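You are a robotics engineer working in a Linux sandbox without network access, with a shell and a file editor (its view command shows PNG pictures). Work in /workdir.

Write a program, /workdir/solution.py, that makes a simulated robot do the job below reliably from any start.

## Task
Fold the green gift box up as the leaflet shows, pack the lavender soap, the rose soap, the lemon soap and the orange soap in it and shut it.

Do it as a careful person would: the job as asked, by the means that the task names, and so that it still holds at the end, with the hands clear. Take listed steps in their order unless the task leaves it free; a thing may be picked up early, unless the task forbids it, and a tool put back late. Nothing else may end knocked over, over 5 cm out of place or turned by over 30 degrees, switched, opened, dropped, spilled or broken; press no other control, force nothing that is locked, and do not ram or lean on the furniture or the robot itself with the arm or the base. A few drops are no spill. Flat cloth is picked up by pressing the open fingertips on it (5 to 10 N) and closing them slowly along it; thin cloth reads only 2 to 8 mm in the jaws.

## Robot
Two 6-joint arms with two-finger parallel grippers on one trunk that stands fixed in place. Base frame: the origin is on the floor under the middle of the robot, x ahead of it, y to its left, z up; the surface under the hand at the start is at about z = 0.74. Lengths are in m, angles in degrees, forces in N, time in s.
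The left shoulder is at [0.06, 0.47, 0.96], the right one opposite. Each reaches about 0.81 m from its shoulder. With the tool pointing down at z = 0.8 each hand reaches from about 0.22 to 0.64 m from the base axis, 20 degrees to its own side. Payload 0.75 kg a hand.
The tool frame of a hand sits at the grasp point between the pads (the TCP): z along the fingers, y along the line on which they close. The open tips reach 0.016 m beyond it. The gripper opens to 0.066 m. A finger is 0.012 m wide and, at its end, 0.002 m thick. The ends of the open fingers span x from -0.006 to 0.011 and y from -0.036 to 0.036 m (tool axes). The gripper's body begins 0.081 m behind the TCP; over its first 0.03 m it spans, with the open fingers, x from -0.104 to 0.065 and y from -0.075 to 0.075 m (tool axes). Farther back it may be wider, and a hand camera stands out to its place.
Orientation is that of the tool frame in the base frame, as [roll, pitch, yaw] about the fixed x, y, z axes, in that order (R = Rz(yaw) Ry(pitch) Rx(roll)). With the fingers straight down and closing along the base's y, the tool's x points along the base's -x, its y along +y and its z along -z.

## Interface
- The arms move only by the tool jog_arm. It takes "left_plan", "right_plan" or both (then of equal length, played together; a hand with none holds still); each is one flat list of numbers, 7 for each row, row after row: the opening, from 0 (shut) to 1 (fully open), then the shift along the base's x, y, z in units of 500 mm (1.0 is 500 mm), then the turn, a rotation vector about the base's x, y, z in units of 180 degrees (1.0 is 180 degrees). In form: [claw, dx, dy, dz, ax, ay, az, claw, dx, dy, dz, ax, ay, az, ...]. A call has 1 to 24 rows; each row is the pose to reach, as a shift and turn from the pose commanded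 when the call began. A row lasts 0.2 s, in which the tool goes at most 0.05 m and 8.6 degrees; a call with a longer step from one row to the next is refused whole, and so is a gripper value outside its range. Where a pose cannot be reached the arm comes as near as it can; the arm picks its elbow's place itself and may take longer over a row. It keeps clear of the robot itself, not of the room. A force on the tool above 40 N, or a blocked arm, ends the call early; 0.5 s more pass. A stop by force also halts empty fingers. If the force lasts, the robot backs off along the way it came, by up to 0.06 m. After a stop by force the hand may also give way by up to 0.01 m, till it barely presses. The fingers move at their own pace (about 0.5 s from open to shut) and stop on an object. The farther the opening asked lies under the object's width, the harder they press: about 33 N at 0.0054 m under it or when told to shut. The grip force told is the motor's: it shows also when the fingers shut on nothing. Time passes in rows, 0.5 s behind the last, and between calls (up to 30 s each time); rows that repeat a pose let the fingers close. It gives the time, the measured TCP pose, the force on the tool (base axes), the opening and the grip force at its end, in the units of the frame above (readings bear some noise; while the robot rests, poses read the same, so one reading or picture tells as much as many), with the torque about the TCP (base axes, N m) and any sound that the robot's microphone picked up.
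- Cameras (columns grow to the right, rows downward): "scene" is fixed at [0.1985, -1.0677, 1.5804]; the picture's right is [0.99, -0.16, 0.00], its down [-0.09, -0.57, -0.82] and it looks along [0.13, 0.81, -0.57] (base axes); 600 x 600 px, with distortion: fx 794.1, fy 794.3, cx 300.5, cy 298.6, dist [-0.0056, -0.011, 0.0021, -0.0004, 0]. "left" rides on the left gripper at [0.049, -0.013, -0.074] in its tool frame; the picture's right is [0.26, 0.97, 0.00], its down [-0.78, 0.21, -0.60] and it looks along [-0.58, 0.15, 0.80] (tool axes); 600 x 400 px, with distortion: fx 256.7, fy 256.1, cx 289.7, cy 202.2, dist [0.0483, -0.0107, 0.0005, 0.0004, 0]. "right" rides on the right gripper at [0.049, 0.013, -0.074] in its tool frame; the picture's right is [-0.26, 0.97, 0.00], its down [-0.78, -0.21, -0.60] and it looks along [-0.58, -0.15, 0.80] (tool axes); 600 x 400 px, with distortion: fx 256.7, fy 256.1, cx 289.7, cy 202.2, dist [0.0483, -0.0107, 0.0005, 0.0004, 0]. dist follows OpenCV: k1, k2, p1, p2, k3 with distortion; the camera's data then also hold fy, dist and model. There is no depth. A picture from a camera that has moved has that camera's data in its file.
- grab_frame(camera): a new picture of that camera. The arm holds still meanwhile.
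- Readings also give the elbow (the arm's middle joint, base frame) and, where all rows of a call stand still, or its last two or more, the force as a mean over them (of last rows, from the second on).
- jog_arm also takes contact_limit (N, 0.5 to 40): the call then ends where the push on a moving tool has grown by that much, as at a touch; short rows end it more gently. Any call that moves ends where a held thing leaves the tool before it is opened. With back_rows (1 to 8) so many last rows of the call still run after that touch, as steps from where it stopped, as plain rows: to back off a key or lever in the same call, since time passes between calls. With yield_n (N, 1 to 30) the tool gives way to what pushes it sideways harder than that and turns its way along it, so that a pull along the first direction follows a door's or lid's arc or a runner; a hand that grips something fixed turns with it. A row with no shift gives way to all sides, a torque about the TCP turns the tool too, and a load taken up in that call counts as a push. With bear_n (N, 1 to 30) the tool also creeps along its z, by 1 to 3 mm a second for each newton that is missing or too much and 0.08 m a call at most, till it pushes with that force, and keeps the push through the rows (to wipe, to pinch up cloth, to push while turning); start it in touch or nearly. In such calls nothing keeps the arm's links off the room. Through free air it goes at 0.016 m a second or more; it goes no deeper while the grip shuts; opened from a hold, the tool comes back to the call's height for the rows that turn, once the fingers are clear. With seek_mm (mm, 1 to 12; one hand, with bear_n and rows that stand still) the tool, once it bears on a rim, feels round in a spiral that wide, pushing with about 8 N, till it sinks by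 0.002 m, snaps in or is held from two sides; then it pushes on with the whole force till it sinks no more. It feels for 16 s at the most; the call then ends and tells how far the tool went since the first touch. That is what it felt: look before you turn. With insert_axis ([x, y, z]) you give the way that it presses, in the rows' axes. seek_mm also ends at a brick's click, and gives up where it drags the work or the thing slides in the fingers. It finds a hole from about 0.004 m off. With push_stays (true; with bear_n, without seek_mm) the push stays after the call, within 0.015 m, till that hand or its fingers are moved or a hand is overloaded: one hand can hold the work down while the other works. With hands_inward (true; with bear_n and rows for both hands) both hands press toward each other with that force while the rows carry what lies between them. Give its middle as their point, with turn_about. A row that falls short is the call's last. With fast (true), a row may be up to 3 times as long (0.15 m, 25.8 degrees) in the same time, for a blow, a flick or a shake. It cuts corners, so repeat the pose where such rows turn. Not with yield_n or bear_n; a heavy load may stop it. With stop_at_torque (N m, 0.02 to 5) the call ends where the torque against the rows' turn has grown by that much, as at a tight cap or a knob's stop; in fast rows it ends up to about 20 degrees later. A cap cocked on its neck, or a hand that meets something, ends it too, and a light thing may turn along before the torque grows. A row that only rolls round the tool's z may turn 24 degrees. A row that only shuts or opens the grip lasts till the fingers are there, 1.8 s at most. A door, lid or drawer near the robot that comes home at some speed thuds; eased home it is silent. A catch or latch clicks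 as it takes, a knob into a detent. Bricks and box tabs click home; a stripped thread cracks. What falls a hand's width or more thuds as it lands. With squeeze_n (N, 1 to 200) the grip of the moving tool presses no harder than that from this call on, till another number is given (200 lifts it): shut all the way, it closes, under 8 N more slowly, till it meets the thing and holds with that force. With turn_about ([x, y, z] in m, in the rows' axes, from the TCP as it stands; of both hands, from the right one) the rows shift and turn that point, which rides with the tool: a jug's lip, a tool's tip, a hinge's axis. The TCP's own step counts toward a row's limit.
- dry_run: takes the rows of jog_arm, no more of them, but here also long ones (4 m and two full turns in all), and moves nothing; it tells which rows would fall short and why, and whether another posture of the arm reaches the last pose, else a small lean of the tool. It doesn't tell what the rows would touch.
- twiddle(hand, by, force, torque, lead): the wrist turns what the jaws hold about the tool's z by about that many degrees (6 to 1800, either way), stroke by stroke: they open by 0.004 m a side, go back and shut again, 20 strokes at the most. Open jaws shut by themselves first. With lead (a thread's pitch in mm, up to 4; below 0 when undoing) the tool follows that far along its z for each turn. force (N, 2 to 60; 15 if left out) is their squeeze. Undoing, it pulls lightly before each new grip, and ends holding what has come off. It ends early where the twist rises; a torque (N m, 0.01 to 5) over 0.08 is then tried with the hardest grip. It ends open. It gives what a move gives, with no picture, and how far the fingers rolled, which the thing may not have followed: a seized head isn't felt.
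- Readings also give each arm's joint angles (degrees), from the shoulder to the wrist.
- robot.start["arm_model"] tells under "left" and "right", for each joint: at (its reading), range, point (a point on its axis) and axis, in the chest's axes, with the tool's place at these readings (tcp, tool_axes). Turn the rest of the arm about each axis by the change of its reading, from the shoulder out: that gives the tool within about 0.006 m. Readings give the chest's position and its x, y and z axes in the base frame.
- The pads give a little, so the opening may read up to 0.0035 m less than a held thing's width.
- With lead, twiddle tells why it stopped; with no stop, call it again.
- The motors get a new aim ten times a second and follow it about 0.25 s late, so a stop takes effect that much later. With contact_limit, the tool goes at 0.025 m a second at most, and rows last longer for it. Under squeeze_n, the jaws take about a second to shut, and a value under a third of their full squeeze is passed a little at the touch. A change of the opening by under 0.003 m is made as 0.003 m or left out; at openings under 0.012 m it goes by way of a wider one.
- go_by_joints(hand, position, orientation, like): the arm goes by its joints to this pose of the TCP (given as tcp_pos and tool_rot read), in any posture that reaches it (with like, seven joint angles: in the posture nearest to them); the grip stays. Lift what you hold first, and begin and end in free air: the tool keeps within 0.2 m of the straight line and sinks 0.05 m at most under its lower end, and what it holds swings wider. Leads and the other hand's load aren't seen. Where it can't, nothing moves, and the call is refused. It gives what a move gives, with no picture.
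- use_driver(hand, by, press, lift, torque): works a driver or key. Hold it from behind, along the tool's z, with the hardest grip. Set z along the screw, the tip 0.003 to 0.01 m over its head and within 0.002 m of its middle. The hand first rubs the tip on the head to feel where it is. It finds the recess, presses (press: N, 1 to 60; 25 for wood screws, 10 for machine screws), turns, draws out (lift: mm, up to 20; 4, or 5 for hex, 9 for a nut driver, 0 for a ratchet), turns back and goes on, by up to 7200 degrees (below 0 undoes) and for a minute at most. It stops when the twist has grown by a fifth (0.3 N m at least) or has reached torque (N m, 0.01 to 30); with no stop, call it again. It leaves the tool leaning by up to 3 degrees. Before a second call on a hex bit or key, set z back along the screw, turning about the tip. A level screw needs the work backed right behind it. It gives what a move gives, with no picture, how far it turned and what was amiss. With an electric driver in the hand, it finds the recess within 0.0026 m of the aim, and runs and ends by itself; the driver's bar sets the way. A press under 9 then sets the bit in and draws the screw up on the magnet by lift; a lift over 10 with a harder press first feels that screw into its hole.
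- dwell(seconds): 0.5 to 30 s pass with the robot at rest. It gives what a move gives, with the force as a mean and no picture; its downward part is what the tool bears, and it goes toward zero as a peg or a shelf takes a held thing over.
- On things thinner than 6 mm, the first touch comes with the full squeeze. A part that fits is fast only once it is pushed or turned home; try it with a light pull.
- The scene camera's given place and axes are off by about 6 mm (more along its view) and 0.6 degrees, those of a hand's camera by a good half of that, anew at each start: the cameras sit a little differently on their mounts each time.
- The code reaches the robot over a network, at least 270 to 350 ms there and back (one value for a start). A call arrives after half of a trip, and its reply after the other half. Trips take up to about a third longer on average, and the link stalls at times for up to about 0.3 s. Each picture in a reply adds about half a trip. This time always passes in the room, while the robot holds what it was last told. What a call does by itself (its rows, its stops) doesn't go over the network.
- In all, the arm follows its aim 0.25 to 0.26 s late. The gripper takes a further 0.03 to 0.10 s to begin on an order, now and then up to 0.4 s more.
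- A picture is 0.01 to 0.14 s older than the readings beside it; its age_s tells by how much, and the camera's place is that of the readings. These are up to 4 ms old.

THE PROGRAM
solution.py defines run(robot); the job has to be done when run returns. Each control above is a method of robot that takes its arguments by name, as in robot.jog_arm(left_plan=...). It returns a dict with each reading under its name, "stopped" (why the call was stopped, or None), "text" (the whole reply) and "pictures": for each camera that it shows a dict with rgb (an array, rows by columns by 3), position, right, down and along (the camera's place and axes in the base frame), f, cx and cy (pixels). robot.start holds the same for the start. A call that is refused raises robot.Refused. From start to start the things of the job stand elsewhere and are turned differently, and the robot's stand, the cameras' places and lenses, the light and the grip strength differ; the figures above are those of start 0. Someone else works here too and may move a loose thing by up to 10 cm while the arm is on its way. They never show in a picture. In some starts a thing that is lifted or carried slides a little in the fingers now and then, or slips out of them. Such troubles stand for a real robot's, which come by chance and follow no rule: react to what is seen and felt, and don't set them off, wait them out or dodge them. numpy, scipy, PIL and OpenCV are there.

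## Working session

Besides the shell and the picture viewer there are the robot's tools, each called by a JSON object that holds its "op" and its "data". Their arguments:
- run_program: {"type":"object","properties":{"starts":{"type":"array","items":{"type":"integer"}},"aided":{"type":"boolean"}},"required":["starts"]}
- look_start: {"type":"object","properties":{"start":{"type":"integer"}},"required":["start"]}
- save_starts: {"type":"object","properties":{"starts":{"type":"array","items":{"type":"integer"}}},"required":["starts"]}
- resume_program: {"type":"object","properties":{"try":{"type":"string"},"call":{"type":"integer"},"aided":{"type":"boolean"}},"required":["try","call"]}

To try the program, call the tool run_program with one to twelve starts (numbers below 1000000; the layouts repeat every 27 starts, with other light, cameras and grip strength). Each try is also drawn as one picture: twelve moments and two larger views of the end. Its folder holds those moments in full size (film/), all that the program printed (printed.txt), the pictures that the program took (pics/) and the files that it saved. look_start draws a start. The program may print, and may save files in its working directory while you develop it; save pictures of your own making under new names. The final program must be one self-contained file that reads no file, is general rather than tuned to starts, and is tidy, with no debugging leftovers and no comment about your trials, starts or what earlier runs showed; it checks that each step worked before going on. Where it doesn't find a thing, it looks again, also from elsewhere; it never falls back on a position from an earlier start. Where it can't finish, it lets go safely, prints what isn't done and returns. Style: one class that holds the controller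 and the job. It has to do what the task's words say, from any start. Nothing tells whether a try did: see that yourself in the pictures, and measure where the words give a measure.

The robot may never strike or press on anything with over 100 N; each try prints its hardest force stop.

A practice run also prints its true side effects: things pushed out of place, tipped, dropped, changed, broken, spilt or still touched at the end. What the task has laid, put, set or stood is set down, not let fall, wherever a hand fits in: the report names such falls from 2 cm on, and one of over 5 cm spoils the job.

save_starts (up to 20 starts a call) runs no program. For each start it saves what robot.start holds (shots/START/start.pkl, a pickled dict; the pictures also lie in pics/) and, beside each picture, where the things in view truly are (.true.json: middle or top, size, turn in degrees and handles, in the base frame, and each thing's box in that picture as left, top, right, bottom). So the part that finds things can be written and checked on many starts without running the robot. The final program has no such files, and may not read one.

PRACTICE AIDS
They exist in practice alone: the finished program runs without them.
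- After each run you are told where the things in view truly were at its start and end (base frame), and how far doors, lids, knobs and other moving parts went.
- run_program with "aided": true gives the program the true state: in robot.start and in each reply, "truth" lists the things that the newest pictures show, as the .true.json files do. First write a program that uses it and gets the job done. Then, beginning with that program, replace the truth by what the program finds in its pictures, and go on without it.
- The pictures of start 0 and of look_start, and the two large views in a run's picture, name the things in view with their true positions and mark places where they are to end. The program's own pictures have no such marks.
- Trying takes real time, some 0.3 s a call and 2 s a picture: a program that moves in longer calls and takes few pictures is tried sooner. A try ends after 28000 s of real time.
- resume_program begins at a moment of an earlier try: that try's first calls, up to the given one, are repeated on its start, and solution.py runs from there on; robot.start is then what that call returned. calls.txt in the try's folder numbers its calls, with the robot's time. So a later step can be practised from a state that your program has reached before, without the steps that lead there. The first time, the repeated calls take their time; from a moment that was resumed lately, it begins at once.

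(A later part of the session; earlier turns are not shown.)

```bash
cd /workdir; cat src/d_hands.py
```

```text
    # ---------------------------------------------------------------- the hands at the table

    def place(self, point, heading, side=0, back=0, opening=0, finger=0):
        """The pose that puts the end of a finger on a point, with the hand leaning sideways and back."""
        frame = yawed(heading) @ DOWN @ rot([np.radians(side), 0, 0]) @ rot([0, -np.radians(back), 0])
        return point + 4.5 * abs(sin(back)) * UP - frame @ [3.5, finger * opening / 2, 16], frame, opening

    def pose(self, point, heading, *lean, **grip):
        """The same in the box's frame."""
        return self.place(self.world(point), self.box[2] + heading, *lean, **grip)

    def natural(self, hand, point):
        """A pose for the shut fingertips that leans toward the hand's shoulder as far as the reach asks."""
        way = (point - SHOULDER[hand])[:2]
        return self.place(point, bearing(way), 0, np.degrees(np.arcsin(np.clip((np.linalg.norm(way) - 558) / 216, sin(10), 0.8))))

    def shifted(self, pose, height):
        return (pose[0] + height * UP, *pose[1:])

    def above(self, hand, pose, height=110):
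        """The way up from where a hand is and over to above a pose."""
        return [self.shifted(end, max(TABLE + height - end[0][2], 0)) for end in (self.target(hand), pose)]

    def lookout(self, hand, spots=LOOKOUTS[0]):
        x, y, height, heading, back = spots[hand]
        return self.place(np.array([x, y, TABLE + height]), heading, 0, back, OPEN)

    def rest(self, spots=LOOKOUTS[0]):
        self.move({hand: self.above(hand, self.lookout(hand, spots), 130) for hand in HANDS}, 40, HANDS)

    def make_way(self, hand):
        """Takes the other hand out of a hand's way."""
        self.rest({hand: LOOKOUTS[0][hand], OTHER[hand]: (320, SHOULDER[OTHER[hand]][1] * 0.7, 210, 0, -10)})

    def survey(self, guesses=(), soaps=()):
        """Looks down on the table, also from elsewhere, until the box and the soaps asked for are found."""
        found = False
        for spots in LOOKOUTS:
            self.rest(spots)
            views = [self.grab(hand) for hand in HANDS]
            if not found:
                found = self.box.any() and self.explain(views, guesses, 12, 0.06)
            if not found:
                self.search(views)
                found = self.explain(views, guesses, 20, 0.1 if spots is LOOKOUTS[0] else 0.2)
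            if any(name not in self.soaps for name in soaps):
                views.insert(0, self.grab("scene"))
            self.views = views + self.views[:10]
            for view in views:
                self.soaps.update(self.soaps_in(view))
            self.note(survey=found)
            if found and all(name in self.soaps for name in soaps):
                return
        raise RuntimeError("a soap is not to be seen" if found else "the box is not to be seen")

    def recover(self):
        """Puts down or lets go of what the hands hold, and takes them clear."""
        def attempt(action, *arguments, **options):
            try:
                action(*arguments, **options)
            except RuntimeError as trouble:
                print(f"While letting go: {trouble}")
        if self.carried is not None and self.width("right") > 12:
            attempt(self.put_down, self.carried, 74)
        self.carried = None
        for hand in HANDS:
            tcp, frame, opening = self.tool(hand)
            opening = OPEN if self.width(hand) > 1.5 else opening
            attempt(self.go, hand, (tcp, frame, opening), force=np.zeros(3), squeeze_n=200)
            attempt(self.go, hand, (tcp - 45 * frame[:, 2], frame, opening))
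        for hand in HANDS:
            attempt(self.go, hand, self.above(hand, self.target(hand), 170)[0], pace=20)
        for hand in HANDS:
            attempt(self.anchor, hand, self.lookout(hand))

    def bear(self, force, *hands):
        self.move({}, forces=dict.fromkeys(hands, -force * UP))

    def press(self, poses, force, height=3):
        """Sets fingertips down on something of a known height, and presses on it."""
        self.move({hand: self.above(hand, pose) + [self.shifted(pose, 25)] for hand, pose in poses.items()}, 30, poses)
        self.move({hand: [pose] for hand, pose in poses.items()}, 7)
        self.bear(force, *poses)
        for hand in poses:
            self.feel(hand, height)

    def release(self, *hands):
        poses = {hand: self.tool(hand) for hand in hands}
        self.move({hand: [pose] for hand, pose in poses.items()}, forces=dict.fromkeys(hands, np.zeros(3)))
        self.move({hand: [self.shifted(pose, by) for by in (3, 12, 40)] for hand, pose in poses.items()}, 10)

    def hold(self, hand, spot, lean, force):
        """Pins the box under a hand's shut fingertips."""
        self.press({hand: self.pose((*spot, 3), *lean)}, force)

    def draw(self, hand, goal):
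        """Draws the box to a place under the fingertips that pin it."""
        force, start, shift, (tcp, frame, _) = self.force[hand], self.tip(hand)[:2], goal - self.box[:2], self.target(hand)
        if np.linalg.norm(shift) > 6:
            self.go(hand, (tcp + [*shift, 0], frame, 0), force=np.array([*(3 * shift / np.linalg.norm(shift)), -12]))
            self.move({}, forces={hand: force})
            self.box[:2] += self.tip(hand)[:2] - start

    def slide(self, goal, spots):
        """Slides the box to a pose under fingertips pressed on the given spots."""
        self.press({hand: self.natural(hand, self.world((*spot, 3))) for hand, spot in spots.items()}, 12 if len(spots) == 1 else 8)
        count = int(np.abs((goal - self.box) * [1, 1, 3]).max() / 12) + 1
        boxes = np.linspace(self.box, goal, count + 1)[1:]
        self.move({hand: [self.natural(hand, self.world((*spot, 3), box)) for box in boxes] for hand, spot in spots.items()})
        self.box[:] = goal
        self.release(*spots)

    def slide_toward(self, goal, slack):
        """Slides the box under one hand; when it is near enough to a pose, two hands turn it."""
        miss = goal - self.box
        turning = abs(miss[2]) > slack[2] and self.angles["base"] < 15
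        unturned = np.array([min(goal[0], self.box[0]) if turning and abs(miss[2]) > 15 else goal[0], goal[1], self.box[2]])
        if np.linalg.norm(unturned - self.box) > 70 or not turning:
            spot = (0, 205 if self.angles["base"] > 15 else 25)
            y = self.world((*spot, 0))[1]
            unturned[1] = unturned[1] if y > -50 else min(unturned[1], self.box[1] - y)
            self.slide(unturned, {"left" if y > -50 else "right": spot})
        else:
            spots = (160, -150) if self.angles["front wall"] < 10 else (200, -25)
            self.slide(goal + 0.2 * miss * UP, {hand: (np.clip(300 - self.world((0, v, 0))[0], 0, 65), v) for hand, v in zip(HANDS, spots)})

    def on_front(self, hand, z, opening=0, lie=None):
        """The pose with the fingertips on either side of the tray's front wall. The tray lies as it does, or at the
        given x, y and yaw and rocked back by so much."""
        *box, rock = (*self.box, self.angles["base"]) if lie is None else lie
        tcp, frame, _ = self.place(self.world((0, -72.5, z), box), box[2], 0, 20 * (hand == "right"))
        hinge, turn = self.world((0, 76.5, 1.5), box), rot(-np.radians(rock) * yawed(box[2])[:, 0])
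        return hinge + turn @ (tcp - hinge), turn @ frame, opening

    def grasp(self, hand):
        """Takes the tray by its front wall."""
        self.make_way(hand)
        self.go(hand, *self.above(hand, self.on_front(hand, 90, OPEN), 110), self.on_front(hand, 75, OPEN), pace=30, free=True)
        self.look(hand)
        self.go(hand, self.on_front(hand, 60, 40), self.on_front(hand, 22, 40), pace=12, free=True)
        self.go(hand, self.on_front(hand, 22), squeeze_n=200)
        self.note(("grip", round(self.width(hand), 1)), hand)
        if not 4 < self.width(hand) < 14:
            raise RuntimeError("the front wall is not between the fingers")

    def steer(self, hand, goal, rock):
        """Takes the tray that a hand holds toward a pose, rocked back by so much, as far as the hand reaches."""
        lies = list(np.linspace((*self.box, self.angles["base"]), (*goal, rock), 13))
        while len(lies) > 1 and not self.reaches(hand, self.on_front(hand, 22, 0, lies[-1])):
            lies.pop()
        self.go(hand, *(self.on_front(hand, 22, 0, lie) for lie in lies), pace=15, force=0 * UP)
        self.box[:], self.angles["base"] = lies[-1][:3], lies[-1][3]

    def let_go(self, hand):
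        self.go(hand, self.on_front(hand, 22, 40))
        self.go(hand, self.on_front(hand, 75, 40), pace=15)
        self.go(hand, self.shifted(self.target(hand), 25), pace=15)

    def carry(self, hand, goal, rock):
        """Takes the tray toward a pose by its front wall. Rocked back it suits the left hand, and flat the right one."""
        meanwhile = (max if hand == "left" else min)(self.angles["base"], rock)
        self.grasp(hand)
        self.steer(hand, self.box, meanwhile)
        self.steer(hand, goal, meanwhile)
        if self.reaches(hand, self.on_front(hand, 22, 0, (*self.box, rock))):
            self.steer(hand, self.box, rock)
        self.let_go(hand)

    def lies_at(self, goal, slack, rock=0):
        return (np.abs(goal - self.box) < slack).all() and abs(self.angles["base"] - rock) < 20

    def bring(self, goal, slack, rock=0):
        """Clears the room, and brings the box to within some slack of a pose, rocked back by so much."""
        for _ in range(7):
            self.clear_room()
            if self.lies_at(goal, slack, rock):
                return
            hands = [hand for hand in HANDS if self.locked and self.reaches(hand, self.on_front(hand, 75))]
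            if hands:
                self.carry(min(hands, key=lambda hand: self.stretch(hand, self.on_front(hand, 22, 0, (*goal, rock)))), goal, rock)
            else:
                self.slide_toward(goal, slack)
            self.survey(BACK_GUESSES[:2] if self.angles["back wall"] > 20 else ())
        raise RuntimeError("the box does not come to its place")

    # ---------------------------------------------------------------- the soaps

    def on_soap(self, soap, height, opening=0):
        """The pose whose fingertips are on either side of a soap, at a height."""
        return self.place(np.array([*soap[:2], TABLE + height]), soap[2], opening=opening)

    def footprint(self, soap, fingers=False):
        points = [(u, v, 0) for u in range(-30, 31, 12) for v in (-20, -7, 7, 20)] + fingers * [(0, 38, 0), (0, -38, 0)]
        return self.world(points, soap)

    def in_reach(self, soap):
        return self.reaches("right", self.on_soap(soap, 6))

    def is_aside(self, soap):
        return self.footprint(soap)[:, 1].max() < -300 and self.in_reach(soap)

    def free_spot(self, name):
        """A bare place for a soap, clear of the folding and of the other soaps."""
        others = [soap for other, soap in self.soaps.items() if other != name]
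        for yaw, y, x in itertools.product((0, 45, -45, 90), (-350, -365, -335, -380, -395), range(300, 620, 10)):
            spot = np.array([x, y, yaw], float)
            room = self.footprint(spot, True)
            gaps = [min(cdist(room, self.footprint(soap)).min(), cdist(room[:-2], self.footprint(soap, True)).min()) for soap in others]
            if (min(gaps, default=99) > 16 and self.is_aside(spot)
                    and np.mean(sum(self.sample(view, view["bare"], room) for view in self.views) > 0) > 0.95):
                return spot
        raise RuntimeError(f"there is no room for the {name} soap")

    def is_inside(self, soap):
        return bool(self.locked) and (np.abs(self.local((*soap[:2], 0))[:2]) < (86, 76)).all()

    def is_packed(self, name):
        soap = self.soaps.get(name)
        return soap is not None and self.is_inside(soap) and (np.abs(self.local((*soap[:2], 0))[:2] - SOAPS[name][1]) < 9).all()

    def elbow_room(self, name):
        """The least shift of a soap that leaves room for the fingers beside the other soaps and the tray."""
        others = np.vstack([self.footprint(soap) for other, soap in self.soaps.items() if other != name] + [1e4 * UP])
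        for shift in sorted(np.mgrid[-80:81:16, -80:81:16].reshape(2, -1).T, key=np.linalg.norm):
            soap = self.soaps[name] + [*shift, 0]
            fingers = self.footprint(soap, True)[-2:] * 0.9 + 0.1 * self.world((0, 0, 0), soap)
            if (self.in_reach(soap) and cdist(fingers, others).min() > 8
                    and not (self.locked and (np.abs(self.local(self.footprint(soap, True))[:, :2]) < (100, 92)).all(1).any())):
                return 1.4 * shift
        raise RuntimeError(f"the {name} soap is hemmed in")

    def drag(self, hand, soap, shift, floor=0):
        """Draws a soap along under a fingertip."""
        poses = [self.natural(hand, np.array([*point, TABLE + floor + 18])) for point in np.linspace(soap[:2], soap[:2] + shift, 6)]
        self.press({hand: poses[0]}, 6, floor + 18)
        self.go(hand, *poses[1:], pace=12)
        self.release(hand)
        soap[:2] += shift

    def approach(self, name):
        """Looks at a soap from near by, wherever it now is. One that the right hand cannot take as it lies is drawn to
        where it can, unless it is in the tray."""
        for _ in range(7):
            if name not in self.soaps:
                self.survey(soaps=[name])
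            thought = self.soaps.pop(name)
            hand = "right" if np.linalg.norm((thought - SHOULDER["right"])[:2]) < 690 or thought[1] < 15 else "left"
            if np.linalg.norm(self.target(OTHER[hand])[0][:2] - thought[:2]) < 300:
                self.make_way(hand)
            way = (thought - SHOULDER[hand])[:2]
            beyond = way * max(1 - 585 / np.linalg.norm(way), 0)
            hover = self.on_soap((*(thought[:2] - beyond), bearing(way) if np.linalg.norm(beyond) > 6 else thought[2]), 80, OPEN)
            self.go(hand, *self.above(hand, hover, 96), pace=40, free=True)
            self.soaps.update(self.soaps_in(self.grab(hand)))
            self.note(soap=name)
            soap = self.soaps.get(name)
            if soap is None or np.linalg.norm(soap[:2] - thought[:2]) > 20:
                continue
            if self.is_inside(soap):
                return
            if hand == "left":
                self.drag(hand, soap, (min(soap[0], 510), -25) - soap[:2])
            elif not self.in_reach(soap):
                self.drag(hand, soap, -way * (1 - 560 / np.linalg.norm(way)))
            elif self.elbow_room(name).any():
                self.drag(hand, soap, self.elbow_room(name))
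            else:
                soap[2] = thought[2] + (soap[2] - thought[2] + 90) % 180 - 90
                return
        raise RuntimeError(f"the {name} soap cannot be got at")

    def pick_up(self, name):
        soap = self.soaps.pop(name)
        self.go("right", self.on_soap(soap, 40, 62), pace=25, free=True)
        self.go("right", self.on_soap(soap, 6, 62), pace=12)
        self.go("right", self.on_soap(soap, 6), squeeze_n=15)
        self.note(("soap", round(self.width("right"), 1)), "right")
        if not 34 < self.width("right") < 46:
            raise RuntimeError(f"the {name} soap is not between the fingers")
        self.carried = soap
        self.go("right", self.on_soap(soap, 40), pace=15)

    def put_down(self, spot, height, floor=0):
        """Carries the soap over to a spot at a height, sets it down and lets go."""
        self.go("right", *self.above("right", self.on_soap(spot, height), height + 16), pace=30)
        if self.width("right") < 12:
            raise RuntimeError("the soap has slipped out")
        self.go("right", self.on_soap(spot, floor + 5), pace=10)
        self.go("right", self.on_soap(spot, floor + 5, 47), squeeze_n=200)
        self.carried = None
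        self.go("right", self.on_soap(spot, 30, 47), self.on_soap(spot, 85, 47), pace=15)

    def in_the_way(self):
        return [name for name, soap in self.soaps.items() if not (self.is_aside(soap) or self.is_inside(soap))]

    def clear_room(self):
        """Lays aside the soaps that are in the way of the folding."""
        for _ in range(10):
            if len(self.soaps) < len(SOAPS):
                self.survey(soaps=SOAPS)
            if not self.in_the_way():
                return
            name = min(self.in_the_way(), key=lambda name: self.soaps[name][1])
            self.approach(name)
            if name in self.in_the_way():
                spot = self.free_spot(name)
                self.pick_up(name)
                self.put_down(spot, 40)
                self.soaps[name] = spot
            if not self.in_the_way():
                self.survey(soaps=SOAPS)
        raise RuntimeError("the soaps do not stay aside")

    def look_inside(self):
        """Sees where the soaps lie in the tray; one that is not seen there has to be found again."""
        self.go("right", *self.above("right", self.pose((-40, 10, 130), 0, opening=OPEN), 100), pace=30, free=True)
        view = self.grab("right")
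        self.explain([view], (), 4, 0.25)
        self.soaps = {name: soap for name, soap in self.soaps.items() if not self.is_inside(soap)}
        self.soaps.update(self.soaps_in(view, 3))
        self.note(survey=True)

    def pack(self, name):
        """Puts a soap in its place in the tray, or draws it there if it lies elsewhere in it."""
        if not self.lies_at(*PACKING):
            self.bring(*PACKING)
        self.approach(name)
        if self.is_packed(name):
            return
        if self.is_inside(self.soaps[name]):
            self.drag("right", self.soaps[name], (self.world((*SOAPS[name][1], 0)) - self.soaps[name])[:2], 3)
        else:
            self.pick_up(name)
            self.go("right", self.pose((0, -150, 45), 0), self.pose((0, -125, 80), 0), pace=30)
            self.look("right", moved=4)
            self.put_down(np.array([*self.world((*SOAPS[name][1], 0))[:2], self.box[2]]), 70, 3)
        self.look_inside()

    def pack_soaps(self):
        for name in SOAPS:
            if not self.is_packed(name):
                self.pack(name)
```

```bash
cd /workdir; cat src/e_fold.py
```

```text
    # ---------------------------------------------------------------- the tray

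    def beside(self, name, hand, heading, back, shift=(0, 0)):
        """For work at a crease: poses of the outer fingertip by its distance out from the crease, its height and its
        lean away from it; and where that fingertip is in the same terms."""
        hinge, way = (np.array(vector, float) for vector in PANELS[name][1:3])
        hinge, outer = hinge + shift, np.sign(way @ [-sin(heading), cos(heading)])

        def pose(out, z, lean, opening=OPEN, finger=1):
            return self.pose((*(hinge + out * way), z), heading, outer * lean, back, opening=opening, finger=finger * outer)

        def where(finger=1):
            tip = self.local(self.tip(hand, finger * outer))
            return np.array([(tip[:2] - hinge) @ way, tip[2] - 4.5 * abs(sin(back))])
        return pose, where

    def pry(self, name, width, lifter, pose, where, force, height):
        """Drags the free edge of a flat panel up by friction, so far that its crease keeps it off the table."""
        holder = OTHER[lifter]
        pinning = self.force[holder]
        for _ in range(4):
            self.go(lifter, *self.above(lifter, pose(width + 10, 50, 6), 50), pose(width + 10, 50, 6), pace=30, free=True)
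            self.look(lifter)
            out = yawed(self.box[2]) @ [*PANELS[name][2], 0]
            self.go(lifter, pose(width + 8, 8, 6), pace=12, free=True)
            self.go(lifter, pose(width + 5, 0, 6), pose(width, 0, 6), pace=4, force=-2 * UP)
            self.move({}, forces={lifter: -3 * UP - force * out, holder: pinning + 0.5 * force * out})
            self.note("preload", lifter, where)
            edge, top = where(), 0
            if abs(edge[0] - width) < 12:
                self.box[:2] += (edge[0] + 3 - width) * out[:2]
                for z in np.arange(1, 14) * height / 5:
                    angle = np.degrees(np.arcsin(min(z, top + height / 4) / width))
                    along, across = cos(angle) * out + sin(angle) * UP, cos(angle) * UP - sin(angle) * out
                    self.go(lifter, pose(width * cos(angle) - 3, z, 6 + angle / 4), pace=4, force=90 / width * across - force * along)
                    self.note(round(z), lifter, where)
                    tip = where() - [0, min(edge[1], 2)]
                    if np.linalg.norm(tip) < 0.65 * width:
                        break
                    top = tip[1]
                    if top > height:
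                        break
            self.move({lifter: [pose(width + 12, max(where()[1], top) + 6, 14)]}, 10, forces={lifter: 0 * UP, holder: pinning})
            if top > 0.82 * height:
                return
        raise RuntimeError(f"the {name} does not come off the table")

    def fold_over(self, name, width, most, seconds, depth=np.inf):
        """Lifts a panel off the table, folds it over and holds it so, while the other hand pins the panel that it hangs
        on. The fingertip aims at the most angle, and presses on until it is down to the depth."""
        hinge, way = (np.array(vector, float) for vector in PANELS[name][1:3])
        lifter, heading, back, apart, lean, force, middle = STANCES[PANELS[name][2]]
        holder, on_lid = OTHER[lifter], PANELS[name][0] == "lid"
        if on_lid:
            self.bring((*middle, 8) - 205 * yawed(8)[:, 1], (22, 25, 6), ROCKED)
        else:
            self.bring((*middle, 8), (60 if lifter == "right" else 25, 35, 5))
        pose, where = self.beside(name, lifter, heading, back)
        self.hold(holder, hinge - apart * way, lean, force)
        goal = middle - on_lid * 205 * yawed(self.box[2])[:2, 1]
        if self.angles[name] < 10:
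            self.draw(holder, goal)
            self.pry(name, width, lifter, pose, where, 16, 19.4)
        self.draw(holder, goal)
        self.go(lifter, *self.above(lifter, pose(width + 12, 50, 6), 50), pose(width + 12, 50, 6), pace=25, free=True)
        self.look(lifter, [{name: max(self.angles[name], 7)}])
        self.go(lifter, pose(width + 9, 8, 14), pace=12, free=True)
        self.go(lifter, pose(width + 6, -1, 14), pose(width - 11, -1, 16), pace=6)
        self.note("under", lifter, where)
        size = width / 48.5
        low = [(33, 3, 17), (29, 10, 20), (23, 16, 23), (14, 22, 25), (4, 25, 27), (-6, 26, 29)]
        self.move({lifter: [pose(out * size, z * size, tilt) for out, z, tilt in low]}, 6,
                  forces={holder: yawed(self.box[2]) @ [*(4 * way), -force]})
        self.note("up", lifter, where)
        radius = 30 * size ** 0.5
        arc = [pose(radius * cos(angle), 1.5 + radius * sin(angle), min(36, angle / 4), 100 - angle / 3) for angle in np.linspace(120, most, 4)]
        self.move({lifter: arc}, 6, forces={holder: -0.9 * force * UP})
        self.note("arc", lifter, where)
        for push in range(2, 15, 2):
            if where()[1] > depth:
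                self.bear(push, lifter)
                self.note(push, lifter, where)
        self.wait(seconds)
        self.go(lifter, *arc[-2::-1], pose(0, 35 * size, 26), pose(22, width - 5, 20), pose(25, width + 30, 14), pace=10, force=0 * UP)
        self.look(lifter, self.guesses(name))
        self.release(holder)
        self.survey()

    def guesses(self, name):
        """The states in which a panel may be found after it has been folded over."""
        ears = [ear for ear, (parent, *_) in PANELS.items() if parent == name]
        return [{name: angle, **dict.fromkeys(ears, bent)} for angle, bent in [(85, -20)] * len(ears[:1]) + [(86, 0), (48, 0), (5, 0)]]

    def fold_side(self, side):
        self.fold_over(side + " side", 48.5, 168 if side == "right" else 160, 20)

    def fold_ears(self, end):
        """Turns the two front or back ears in, pushing low down so that the sides stay upright."""
        hand, way, radius, most = ("right", -1, 46, 135) if end == "front" else ("left", 1, 43, 140)
        self.bring((388, 5, 8), (14, 15, 7))
        self.hold(OTHER[hand], (0, -100 * way), (0, -25 * way, 0), 15)
        for side, sign in (("right", 1), ("left", -1)):
            def push(angle, z=None):
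                share = np.clip(angle / 150, 0, 1)
                point = (sign * (89 - radius * sin(angle)), way * (73.2 + radius * cos(angle)), z or np.interp(angle, (75, 150), (15, 9)))
                return self.pose(point, -90 * way, sign * way * (8 - 23 * share), 18 + 8 * share, opening=OPEN - 56 * share, finger=sign * way)
            name = f"{side} {end} ear"
            if self.angles[name] > 72:
                continue
            self.go(hand, *self.above(hand, push(-35, 80), 90), pace=30, free=True)
            self.look(hand, [{name: self.angles[name]}], 4)
            start = min(self.angles[name], 0) - 35
            self.go(hand, push(start, 60), push(start), pace=15, free=True)
            self.go(hand, *map(push, np.linspace(start + 20, most, 12)))
            self.note("in", hand)
            self.wait(10)
            self.go(hand, *map(push, (120, 100, 80, 55)), push(50, 80), pace=10)
            self.angles[name] = 85
            if end == "back":
                nudge = ((112, 80), (112, 32), (83, 32), (105, 32), (105, 80))
                self.go(hand, *(self.pose((sign * u, 55, z), -90, sign * 12, 18, opening=OPEN, finger=sign) for u, z in nudge), pace=15)
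        self.release(OTHER[hand])
        self.look(hand, self.ear_guesses(end), 4)
        self.survey(self.ear_guesses(end))

    def ear_guesses(self, end):
        return [{f"left {end} ear": left, f"right {end} ear": right} for left in (85, 0) for right in (85, 0)]

    def over_front(self, pose, *turns):
        """The poses in which the inner fingertip has rolled the inner wall so far over the upright front wall."""
        for turn in turns:
            lean, ahead = np.interp(turn, (90, 135), (35, 22)), 4 * min(turn / 90, 1)
            out = -6.75 * sin(turn / 2) - 35 * sin(turn) + 1.5 * cos(turn)
            z = 49.75 + 6.75 * cos(turn / 2) + 35 * cos(turn) + 1.5 * sin(turn)
            yield pose(out - ahead, z - ahead * sin(turn) * 2, lean, 55 if turn < 100 else (10 - out) / cos(lean), -1)

    def up_front(self, pose):
        """The way on which the inner fingertip pushes the creased front wall upright and begins to roll it over."""
        rise = [pose(84 * cos(angle), 84 * sin(angle), 35, 55, -1) for angle in (50, 65, 80)]
        return [pose(76, 52, 35, 55, -1), *rise, *self.over_front(pose, 5, 30, 55, 75)]

    def raise_front(self):
        """Lifts the front wall off the table, and creases it and its top against the ears."""
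        pose, where = self.beside("front wall", "right", 0, 0)
        self.bring((392, 10, 8), (18, 20, 8))
        self.hold("left", (-5, 35), (0, 38, 0), 18)
        self.pry("inner wall", 70, "right", *self.beside("inner wall", "right", 0, 0, (0, 23.5)), 14, 43)
        self.go("right", pose(116, 25, 48), pose(114, 8, 48), pose(110, -1, 48), pace=12)
        under = ((85, -1, 49), (72, 0, 50), (58, 0, 50), (42, 2, 50), (37, 13, 48), (32, 22, 45), (25, 30, 40), (13, 37, 30), (0, 39, 22), (-10, 40, 20))
        for step in under:
            self.go("right", pose(*step))
            self.note(step, "right", where)
        self.go("right", pose(20, 45, 30), pose(55, 55, 30), pose(75, 80, 30), pose(80, 110, 35), pose(80, 95, 35, 55, -1), pace=14)
        self.go("right", *self.up_front(pose))
        self.note("creased", "right", lambda: where(-1))
        self.wait(5)
        self.go("right", *self.over_front(pose, 55, 30), pose(20, 90, 35, 55, -1), pose(70, 90, 35, 55, -1), pace=12)
        self.draw("left", (402, -10))
        self.release("left")
        self.survey(FRONT_GUESSES[1:])

    def persist(self, hand, pose, **options):
        """Goes to a pose although the fingers lose and regain their hold on the way."""
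        for _ in range(4):
            try:
                return self.go(hand, pose, pace=6, **options)
            except RuntimeError as trouble:
                if "left the tool" not in str(trouble):
                    raise

    def roll_front(self):
        """Rolls the inner wall down over the ears while the left hand keeps the sides upright; then the right hand keeps
        the wall pinched until the left one holds it down."""
        def astride(z, opening):
            frame = self.pose((0, 0, 0), -90, 0, 58)[1]
            return self.world((0, 73.2, z)) - frame @ [19, 0, -34], frame, opening

        def on_top(z):
            return self.pose((-62, -72.5, z), -90, -26, 17)
        (pose, where), (pinch, _) = (self.beside("front wall", "right", 0, back, (45, 0)) for back in (8, 0))
        self.bring((402, -10, 8), (14, 16, 9))
        curled, self.clicked = self.angles["wall top"] + self.angles["inner wall"] > 60, False
        self.move({"left": self.above("left", astride(80, OPEN)) + [astride(80, OPEN)],
                   "right": self.above("right", pose(75, 100, 35, 55, -1))}, 25, HANDS)
        self.look("right", moved=4)
        self.look("left", moved=1)
        self.go("left", astride(52, OPEN), pace=6)
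        self.bear(12, "left")
        self.go("left", astride(48, 48), pace=6)
        self.note("closed", "left")
        if curled:
            self.go("right", pose(55, 50, 35, 55), pose(45, 33, 35, 55), pose(1, 34, 30, 52),
                    pose(-40, 44, 8, 41, -1), pose(-39, 32, -6, 41, -1), pose(-37, 23, -10, 41, -1))
        else:
            self.go("right", *self.up_front(pose), *self.over_front(pose, 95, 115, 130), pose(-37, 22, 5, 43, -1))
        self.note("rolled", "right", lambda: where(-1))
        for step in ((-33, 18, -8, 37), (-27, 14, -10, 29), (-21, 13, -10, 22), (-15, 13, -8, 15)):
            self.persist("right", pose(*step, -1))
            self.note((round(self.width("right"), 1), self.reading["right_gripper_force"]), "right", lambda: where(-1))
        self.persist("right", pinch(-4, 15, 0, 0, 0), squeeze_n=200)
        self.note((round(self.width("right"), 1), self.reading["right_gripper_force"]), "right", lambda: where(-1))
        if not 5 < self.width("right") < 13:
            raise RuntimeError("the inner wall is not down")
        self.release("left")
        self.persist("right", pinch(-3.5, where(0)[1] - 4, 2, 0, 0), squeeze_n=9, force=-3 * UP)
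        self.note((round(self.width("right"), 1), self.reading["right_gripper_force"]), "right", lambda: where(-1))
        self.go("left", self.pose((-55, 50, 100), -90, -3, 24, OPEN), self.pose((-68, 10, 92), -90, -17, 16, OPEN), pace=25, free=True)
        self.angles.update({"front wall": 90, "wall top": 68, "inner wall": 112})
        self.look("left", moved=4)
        self.go("left", on_top(66), pace=15, free=True)
        self.go("left", on_top(54), pace=6)
        self.bear(14, "left")
        self.note("pressed", "left")
        self.go("right", pinch(-4, 22, 2, 45, 0), force=0 * UP, squeeze_n=200)
        self.go("right", pinch(-1, 36, 18, 45, 0), pinch(6, 58, 30, 45, 0), pinch(45, 80, 30, 45, 0), pace=12)
        self.go("right", self.pose((85, -160, 85), 20, 0, 10), self.pose((70, -140, 80), 90, 0, 35), pace=25, free=True)
        self.note("left it", "left")

    def lean_on_front(self, hand):
        """Lays the edges of a hand's shut fingers across the top of the front wall, and presses."""
        u, heading = (55, 90) if hand == "right" else (-38, -90)
        frame = self.pose((0, 0, 0), heading, 0, 58)[1]
        down = self.world((u, -71, 52)) - frame @ [13, 0, -8], frame, 0
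        self.go(hand, *self.above(hand, down, 85), self.shifted(down, 20), pace=25, free=True)
        self.go(hand, down, pace=6)
        self.bear(14, hand)
        self.note("leant", hand)

    def tuck_front(self):
        """Folds the inner wall down and presses its tabs home, with both hands if need be, until they click."""
        if self.angles["front wall"] < 80:
            self.roll_front()
        self.lean_on_front("right")
        self.release("left")
        if not self.clicked:
            self.go("left", self.pose((-60, -25, 95), -90, 5, 25), pace=25, free=True)
            self.lean_on_front("left")
            for force in (16, 18, 20):
                if not self.clicked:
                    self.bear(force, *HANDS)
                    self.note(force, "right")
            self.release("left")
        self.release("right")
        self.survey(FRONT_GUESSES)

    def is_tray(self):
        """Whether the tabs have clicked and the front wall stays up; if so, the tray's creases are square for good."""
        if self.clicked and self.angles["front wall"] > 82 and self.angles["inner wall"] > 70:
            self.locked = {*FRONT_GUESSES[0], *(f"{side} {part}" for side in HANDS for part in ("side", "front ear"))}
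            self.angles.update(dict.fromkeys(self.locked, 90))
        return bool(self.locked)

    # ---------------------------------------------------------------- the lid

    def raise_back(self):
        """Folds the back wall by rolling the tray over onto it, while the lid lies on the table. The crease then keeps
        the tray rocked back."""
        self.bring((397, 100, 8), (14, 14, 8), self.angles["base"])
        self.grasp("left")
        self.steer("left", self.box, 103)
        self.note("rolled", "left")
        self.bear(6, "left")
        self.wait(15)
        self.note("held", "left")
        self.steer("left", self.box, ROCKED)
        self.steer("left", (385, -170, 8), ROCKED)
        self.let_go("left")
        self.angles.update(BACK_GUESSES[0])
        self.survey(BACK_GUESSES)

    def fold_on_lid(self, name):
        """Folds a wing nearly flat onto the lid, so that it springs back to a right angle; or creases the flap."""
        if self.angles["base"] < 15:
            self.raise_back()
        self.fold_over(name, 40, *((122, 0.5) if name == "lid flap" else (160, 20, 14)))

    def on_lid(self, wall, lid, along, height=-1.5):
        frame, shift = folded({"back wall": wall, "lid": lid})["lid"]
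        return frame @ [0, 124.75 + along, height] + shift

    def shut(self):
        """The left hand brings the back wall up and the lid over; the right one tucks the flap in and presses the lid down."""
        def push(wall, lid, along, lean=45):
            return self.pose(self.on_lid(wall, lid, along, -3.5), 0, lean, opening=60, finger=-1)

        def stop(v, z):
            return self.pose((0, v, z), 90, 0, 45)

        def cup(lid, flap, lift=0):
            upper = self.on_lid(90, lid, 112, -1.5 - lift)
            lower = self.on_lid(90, lid, 143 + 22 * cos(flap) + 1.5 * sin(flap), 22 * sin(flap) - 1.5 * cos(flap) - lift)
            gap = (upper - lower)[1:]
            return self.pose(upper, 0, -bearing(gap), opening=np.linalg.norm(gap), finger=1)
        rest = self.angles["back wall"]
        self.move({"right": self.above("right", stop(-95, 60), 80) + [stop(-95, 20)],
                   "left": self.above("left", push(rest, 0, 240, 50), 215) + [push(rest, 0, 240, 50), push(rest - 12, 0, 190, 60)]}, 25, HANDS)
        self.move({"right": [stop(-81, 18)], "left": [push(rest - 10, 0, 118, 62)]}, 12)
        for step in ((60, 2, 112, 55), (80, 4, 100), (88, 4, 42), (90, 20, 42), (90, 40, 42), (90, 52, 42), (90, 62, 42)):
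            self.go("left", push(*step), pace=10)
            self.note(step, "left", lambda: self.local(self.tip("left", -1))[1:])
        self.angles.update({"back wall": 90, "lid": 58})
        self.go("right", stop(-130, 40), stop(-150, 150), cup(55, 45, 25), pace=25, free=True)
        self.snap("scene", "right")
        for step in ((62, 45), (69, 50), (70, 80), (70, 112), (76, 110), (80, 105)):
            self.go("right", cup(*step), pace=6)
            self.note(step, "right", lambda: self.local(self.tip("right", -1))[1:])
        for lid, lean, opening in ((80, 0, 60), (85, 15, 50), (88, 15, 50)):
            self.go("right", self.pose(self.on_lid(90, lid, 120), 0, lean, opening=opening, finger=1), pace=6)
            self.note(lid, "right", lambda: self.local(self.tip("right", 1))[1:])
        for force in range(2, 13, 2):
            if self.local(self.tip("right", 1))[2] > 54.5:
                self.bear(force, "right")
                self.note(force, "right", lambda: self.local(self.tip("right", 1))[1:])
        self.wait(15)
        tcp, frame, _ = self.tool("left")
        self.go("left", (tcp - 40 * frame[:, 2], frame, 60), pace=10)
        self.release("right")
        self.survey(LID_GUESSES)
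```

```bash
cd /workdir; cat src/f_job.py src/z_aid.py; cat dev/build.sh dev/strip.py dev/s.sh dev/rs.sh dev/ed.py dev/ov.py
```

```text
    # ---------------------------------------------------------------- the job

    def begin(self):
        """Looks at the blank from all round, which finds it and the errors of the joints and cameras."""
        for hand in HANDS:
            self.anchor(hand, self.lookout(hand))
        views = []
        for spots in LOW_LOOKOUTS + LOOKOUTS[::-1]:
            self.rest(spots)
            views += [self.grab(hand) for hand in HANDS]
        views.append(self.grab("scene"))
        for hand in HANDS:
            self.sight_fingers(hand, views)
        self.search(views[-7:])
        self.calibrated = self.explain(views, (), 30, 0.08)
        self.views = views
        for view in views[-1:] + views[-7:-1]:
            self.soaps.update(self.soaps_in(view))
        self.survey(soaps=SOAPS)

    def steps(self):
        """The job: for each step what it is, how it is done, what shows that it is done, and what it may have left."""
        def least(angle, *names):
            return lambda: min(self.angles[name] for name in names) > angle
        yield "find the box and the soaps", self.begin, lambda: self.calibrated and len(self.soaps) == len(SOAPS), ()
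        yield "lay the soaps aside", self.clear_room, lambda: len(self.soaps) == len(SOAPS) and not self.in_the_way(), ()
        for side in HANDS[::-1]:
            yield f"fold the {side} side up", partial(self.fold_side, side), least(73, side + " side"), self.guesses(side + " side")
        for end in ("front", "back"):
            yield f"turn the {end} ears in", partial(self.fold_ears, end), least(72, *self.ear_guesses(end)[0]), self.ear_guesses(end)
        yield "fold the front wall up", self.raise_front, least(35, "front wall"), FRONT_GUESSES[1:]
        yield "fold the inner wall down", self.tuck_front, self.is_tray, FRONT_GUESSES
        yield "fold the back wall up", self.raise_back, least(28, "back wall"), BACK_GUESSES
        for name, angle in (("right lid wing", 87), ("left lid wing", 87), ("lid flap", 36), ("right lid wing", 84), ("left lid wing", 84)):
            guesses = [{**guess, "base": base} for guess in self.guesses(name) for base in (38, 0)]
            yield f"fold the {name}", partial(self.fold_on_lid, name), least(angle, name), guesses
        yield "set the tray down", partial(self.bring, *PACKING), partial(self.lies_at, *PACKING), BACK_GUESSES[:2]
        yield "pack the soaps", self.pack_soaps, lambda: all(map(self.is_packed, SOAPS)), BACK_GUESSES[:2]
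        yield "shut the lid", self.shut, least(80, "back wall", "lid"), LID_GUESSES

    def achieve(self, what, step, done, guesses):
        """Does a step, and again where it did not work; tells whether it is done. After any trouble it looks first."""
        troubled = False
        for _ in range(TRIES):
            try:
                if troubled and self.calibrated:
                    self.survey(guesses)
                troubled = False
                if not done():
                    step()
                if done():
                    return True
            except RuntimeError as trouble:
                print(f"Trying to {what}: {trouble}")
                self.recover()
                troubled = True
        return False

    def work(self):
        steps = list(self.steps())
        for count, step in enumerate(steps):
            if not self.achieve(*step):
                self.recover()
                print("Not done: " + "; ".join(what for what, *_ in steps[count:]))
                return
        print("The box is folded, packed and shut.")


def run(robot):
    GiftBoxPacker(robot).work()


import json,builtins,pickle,glob,os,time,traceback
def print(*a): builtins.print(*a,file=open('log.txt','a')) if not os.environ.get('FAKE') else builtins.print(*a)
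np.set_printoptions(precision=0,suppress=True,linewidth=200)
def short(n): return ''.join(w[0] for w in n.split())
def vec(v): return ','.join('%d'%round(x) for x in v)
class Aid(GiftBoxPacker):
    kept=0; tang={}; noted={}; tsoap={}; pics=[]
    def truth(s):
        for t in s.reading.get('truth',[]):
            if t['name'].endswith('soap') and 'centre' in t and 'goal' not in t['name']: s.tsoap={**s.tsoap,t['name'][:-5]:t}
        T={t['name'][15:]:t for t in s.reading.get('truth',[]) if 'gift' in t['name']}
        s.tang=ang={**s.tang,**{k:t['now'] for k,t in T.items() if 'now' in t},**({'base':T[''].get('tilt') or 0} if '' in T else {})}
        F=folded(ang); A=[];B=[]
        for k,t in T.items():
            if 'pivot' in t and k in('front wall','back wall','left side','right side','lid','lid flap','inner wall'):
                R,sh=F[k]; A.append((R@[*PANELS[k][1],0]+sh)[:2]); B.append(np.array(t['pivot'][:2])*1000)
        if '' in T: A.append(F['base'][1][:2]); B.append(np.array(T['']['centre'][:2])*1000)
        if len(A)<3: return s.box,ang,None
        A=np.array(A)@[1,1j]; B=np.array(B)@[1,1j]; r=np.sum((B-B.mean())*np.conj(A-A.mean())); r/=abs(r); c=B.mean()-r*A.mean()
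        return np.array([c.real,c.imag,np.degrees(np.angle(r))]),ang,None
    def explain(s,views,guesses,moved,limit):
        pre=(s.state.copy(),s.doubt.copy(),dict(s.angles),set(s.locked))
        ok=GiftBoxPacker.explain(s,views,guesses,moved,limit); s.kept+=1
        if 'truth' in s.reading: s.reading={**s.reading,'truth':s.robot.last.get('truth',s.reading['truth'])}
        box,ang,tilt=s.truth(); st,_,an=(s.state,0,s.angles) if ok else s.fits[int(np.argmin(s.mis))]
        pickle.dump(dict(views=[(v['camera'],{**v['picture'],'rgb':cv2.imencode('.png',v['picture']['rgb'])[1]},v['joints']) for v in views],args=(guesses,moved,limit),pre=pre,white=s.white,chain=s.chain,truth=(box,ang,tilt)),open('v%03d.pkl'%s.kept,'wb'))
        print('LOOK' if ok else 'BAD',s.kept,''.join(v['camera'][0] for v in views),vec(st[BOX]),'err',vec(st[BOX]-box),'mis','/'.join('%.2f'%m for m in s.mis).replace('0.','.'),' '.join(f'{short(k)}={an.get(k,0):.0f}/{ang.get(k,0):.0f}' for k in PANELS if k not in s.locked and max(abs(an.get(k,0)),abs(ang.get(k,0)))>3),'tilt %s'%tilt if tilt else '')
        return ok
    def sinfo(s,k):
        t=s.tsoap.get(k); p=s.soaps.get(k)
        if p is None: return k[:3]+' unseen'+(' true %s'%vec([*np.array(t['centre'])*1000,t['yaw'],t['tilt']]) if t else '')
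        return k[:3]+' '+vec(p)+('(%s)'%vec([*(p[:2]-np.array(t['centre'][:2])*1000),(p[2]-t['yaw']+90)%180-90]) if t else '')
    def note(s,tag=None,h=None,finger=0,misfits=None,fits=None,survey=None,soap=None,learnt=None):
        if learnt:
            e,t=learnt
            if e@t@e>9: print('   learn',np.round(e,1).tolist(),'chi %.0f'%(e@t@e))
            return
        if misfits: s.mis,s.fits=misfits,fits; return
        if os.environ.get('FAKE'): return
        if 'truth' in s.reading: s.reading={**s.reading,'truth':s.robot.last.get('truth',s.reading['truth'])}
        box,ang,tilt=s.truth()
        if soap: print('   soap',s.sinfo(soap)); return
        if survey is not None:
            o=' '.join(s.sinfo(k) for k in SOAPS)
            if s.stage<2 or s.stage>12: print('   soaps',o)
            return
        ch={k:v for k,v in ang.items() if abs(v-s.noted.get(k,0))>1.9}; s.noted={**s.noted,**ch}
        g=s.target(h)[0]; p=s.tool(h)[0]; o=[h[0].upper(),vec(finger()) if finger else vec((s.tip(h)-[*box[:2],TABLE])@yawed(box[2])),'lag',vec((p-g)@yawed(box[2]))]
        F=[np.linalg.norm(s.reading[k+'_wrist_force']) for k in HANDS]
        if max(F)>33: o+=['F',vec(F)]
        print('  ',str(tag).replace(' ',''),*o,'d',vec(np.r_[(box[:2]-s.box[:2])@yawed(box[2])[:2,:2],box[2]-s.box[2]]),' '.join(f'{short(k)}={v:.0f}' for k,v in ch.items()),'tilt %s'%tilt if tilt else '')
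    def call(s,control,**k):
        GiftBoxPacker.call(s,control,**k)
        if 'short' in s.reading['text']: print('   SHORT',[l for l in s.reading['text'].split('\n') if 'short' in l][0][:400])
    def recover(s):
        print('RECOVER t',s.reading['time_s'],'|'.join(l.split(', line ')[1].split('\n')[0].replace(', in ',':') for l in traceback.format_tb(__import__('sys').exc_info()[2])[1:5])); s.snap(); GiftBoxPacker.recover(s)
    def snap(s,*cams):
        for c in cams or ('scene',): s.robot.grab_frame(camera=c)
class Ear:
    def __init__(s,r): s.r=r; s.last=s.start=r.start; s.Refused=r.Refused; s.seen=set()
    def __getattr__(s,n):
        def f(**k):
            s.last=r=getattr(s.r,n)(**k)
            odd={k:v for k,v in r.items() if not k.startswith(('left','right','chest','time','truth','text','pictures','stopped','taken','stops'))}
            if odd: print('      HEARD',n,str(odd)[:200])
            return r
        return f
def run(robot):
    robot=Ear(robot); t0=time.time()
    if robot.start['time_s']>0:
        for f in sorted(glob.glob('/workdir/runs/*/st_%.1f.pkl'%robot.start['time_s']))[::-1]:
            d=pickle.load(open(f,'rb'))
            if np.abs(np.array(d['at'])-robot.start['left_joint angles']).max()<.3: break
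        s=Aid.__new__(Aid); s.__dict__=d; s.robot=robot; s.reading=robot.start
    else:
        s=Aid(robot); s.stage=0
    for step in list(s.steps())[s.stage:LAST]:
        print('==',s.stage,step[0])
        try: ok=s.achieve(*step)
        except Exception: print(traceback.format_exc()[-900:]); break
        if not ok: print('FAILED',step[0]); break
        s.stage+=1; s.snap(); s.wait(.5); s.at=s.reading['left_joint angles']
        print('== saved',s.stage,'t',s.reading['time_s'],'real %d'%(time.time()-t0))
        pickle.dump({k:(v[:2] if k=='views' else v) for k,v in s.__dict__.items() if k not in('robot','reading')},open('st_%.1f.pkl'%s.reading['time_s'],'wb'))
    else: print('ALL DONE')
cd /workdir
if [ "$1" = final ]; then cat src/[a-y]_*.py | python3 dev/strip.py > solution.py; else (cat src/*.py; echo "LAST=${1:-99}; TRIES=${2:-4}") > solution.py; fi
python3 -m py_compile solution.py
import sys,re
out=[l for l in sys.stdin.read().split('\n') if not re.match(r'\s*self\.(note|snap)\(',l)]
t='\n'.join(out)
assert 'self.note' not in t and 'self.snap' not in t
sys.stdout.write(t.rstrip('\n')+'\n')
# s.sh RUN [pattern] [cols]: key lines of all starts
cd /workdir; for d in runs/$1*; do echo "#### $d"; grep -E "${2:-^(BAD|Trying|RECOVER|FAILED|While|Looking|ALL|Traceback|== saved|.*Error|.*HEARD)}" $d/log.txt | cut -c1-${3:-170}; done
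# rs.sh RUN STAGE: resume call numbers
cd /workdir; for d in runs/$1*; do t=$(grep "== saved $2 " $d/log.txt | awk '{print $5}'); [ -n "$t" ] && echo $d $(grep " $(printf %.1f $t) s dwell" $d/calls.txt); done
import glob
def sub(a,b,f=None):
    F=[g for g in ([f] if f else sorted(glob.glob('/workdir/src/*.py'))) if a in open(g).read()]
    n=sum(open(g).read().count(a) for g in F)
    if n!=1: print('!! %d matches:'%n,a[:90]); return
    t=open(F[0]).read(); open(F[0],'w').write(t.replace(a,b))
def method(name,new):
    """replace a whole method (up to the next def or section comment)"""
    import re
    for g in sorted(glob.glob('/workdir/src/[a-y]*.py')):
        t=open(g).read(); m=re.search(r'^    def %s\(self.*?(?=^    def |^    # ---|^    @|^def |\Z)'%name,t,re.S|re.M)
        if m:
            old=m.group(0); tail=old[len(old.rstrip('\n')):]
            open(g,'w').write(t[:m.start()]+(new.strip('\n')+tail if new else '')+t[m.end():]); return
    print('!! no method',name)
"""overlay of saved looks: python3 dev/ov.py RUN_startN/n ... (red: truth with fitted offsets, yellow: fit, cyan: edges)"""
exec(open('/workdir/dev/lib.py').read())
from PIL import Image
np.set_printoptions(precision=1,suppress=True,linewidth=200)
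class S(GiftBoxPacker):
    def note(s,misfits=None,fits=None,**k):
        if misfits: s.mis,s.fits=misfits,fits
    def joints(s,h): return s.q
def load(a):
    r,st,n=a.split('/'); d=pickle.load(open(f'/workdir/runs/{r}_start{st}/v{int(n):03d}.pkl','rb'))
    s=S.__new__(S); s.chain,s.white=d['chain'],d['white']; s.state,s.doubt,s.angles,s.locked=[x.copy() for x in d['pre']]; V=[]
    for c,p,q in d['views']:
        p={**p,'rgb':cv2.imdecode(p['rgb'],1)}; s.q=q; s.robot=Shots({'pictures':{c:p}}); V.append(s.grab(c))
    return s,d,V
def draw(s,v,state,ang,truth):
    p=v['picture']; im=np.clip(p['rgb']*(220/np.percentile(p['rgb'],95)),0,255).astype(np.uint8)
    K=np.array([[p['f'],0,p['cx']],[0,p['fy'],p['cy']],[0,0,1]]); tr=state.copy(); tr[BOX]=truth[0]
    for px,col in ((s.lines(v,s.seen_from(v,tr,truth[1]),1)[2],(255,0,0)),(s.lines(v,s.seen_from(v,state,ang),1)[2],(255,255,0)),(v['cuts'],(255,0,255)),(v['edges'],(0,255,255))):
        if len(px):
            for x,y in cv2.projectPoints(np.c_[px/p['f'],np.ones(len(px))],np.zeros(3),np.zeros(3),K,np.array(p['dist'],float))[0][:,0]:
                if abs(x)<2e3 and abs(y)<2e3: cv2.circle(im,(int(round(x)),int(round(y))),1,col,-1)
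    return im
if __name__=='__main__':
  T=[]
  for a in sys.argv[1:]:
    s,d,V=load(a); s.explain(V,*d['args']); st,_,an=s.fits[int(np.argmin(s.mis))]
    print(a,st[BOX]-d['truth'][0],np.round(s.mis,2).tolist(),st[3:15],' '.join(f"{k}={v:.0f}/{d['truth'][1].get(k,0):.0f}" for k,v in an.items() if abs(v)>3 and k not in s.locked))
    T+=[draw(s,v,st,an,d['truth']) for v in V]
  T+=[0*T[0]]*(len(T)%2 if len(T)>1 else 0)
  Image.fromarray(np.vstack([np.hstack(T[i:i+2]) for i in range(0,len(T),2)])).save('/workdir/dev/v.png')
```

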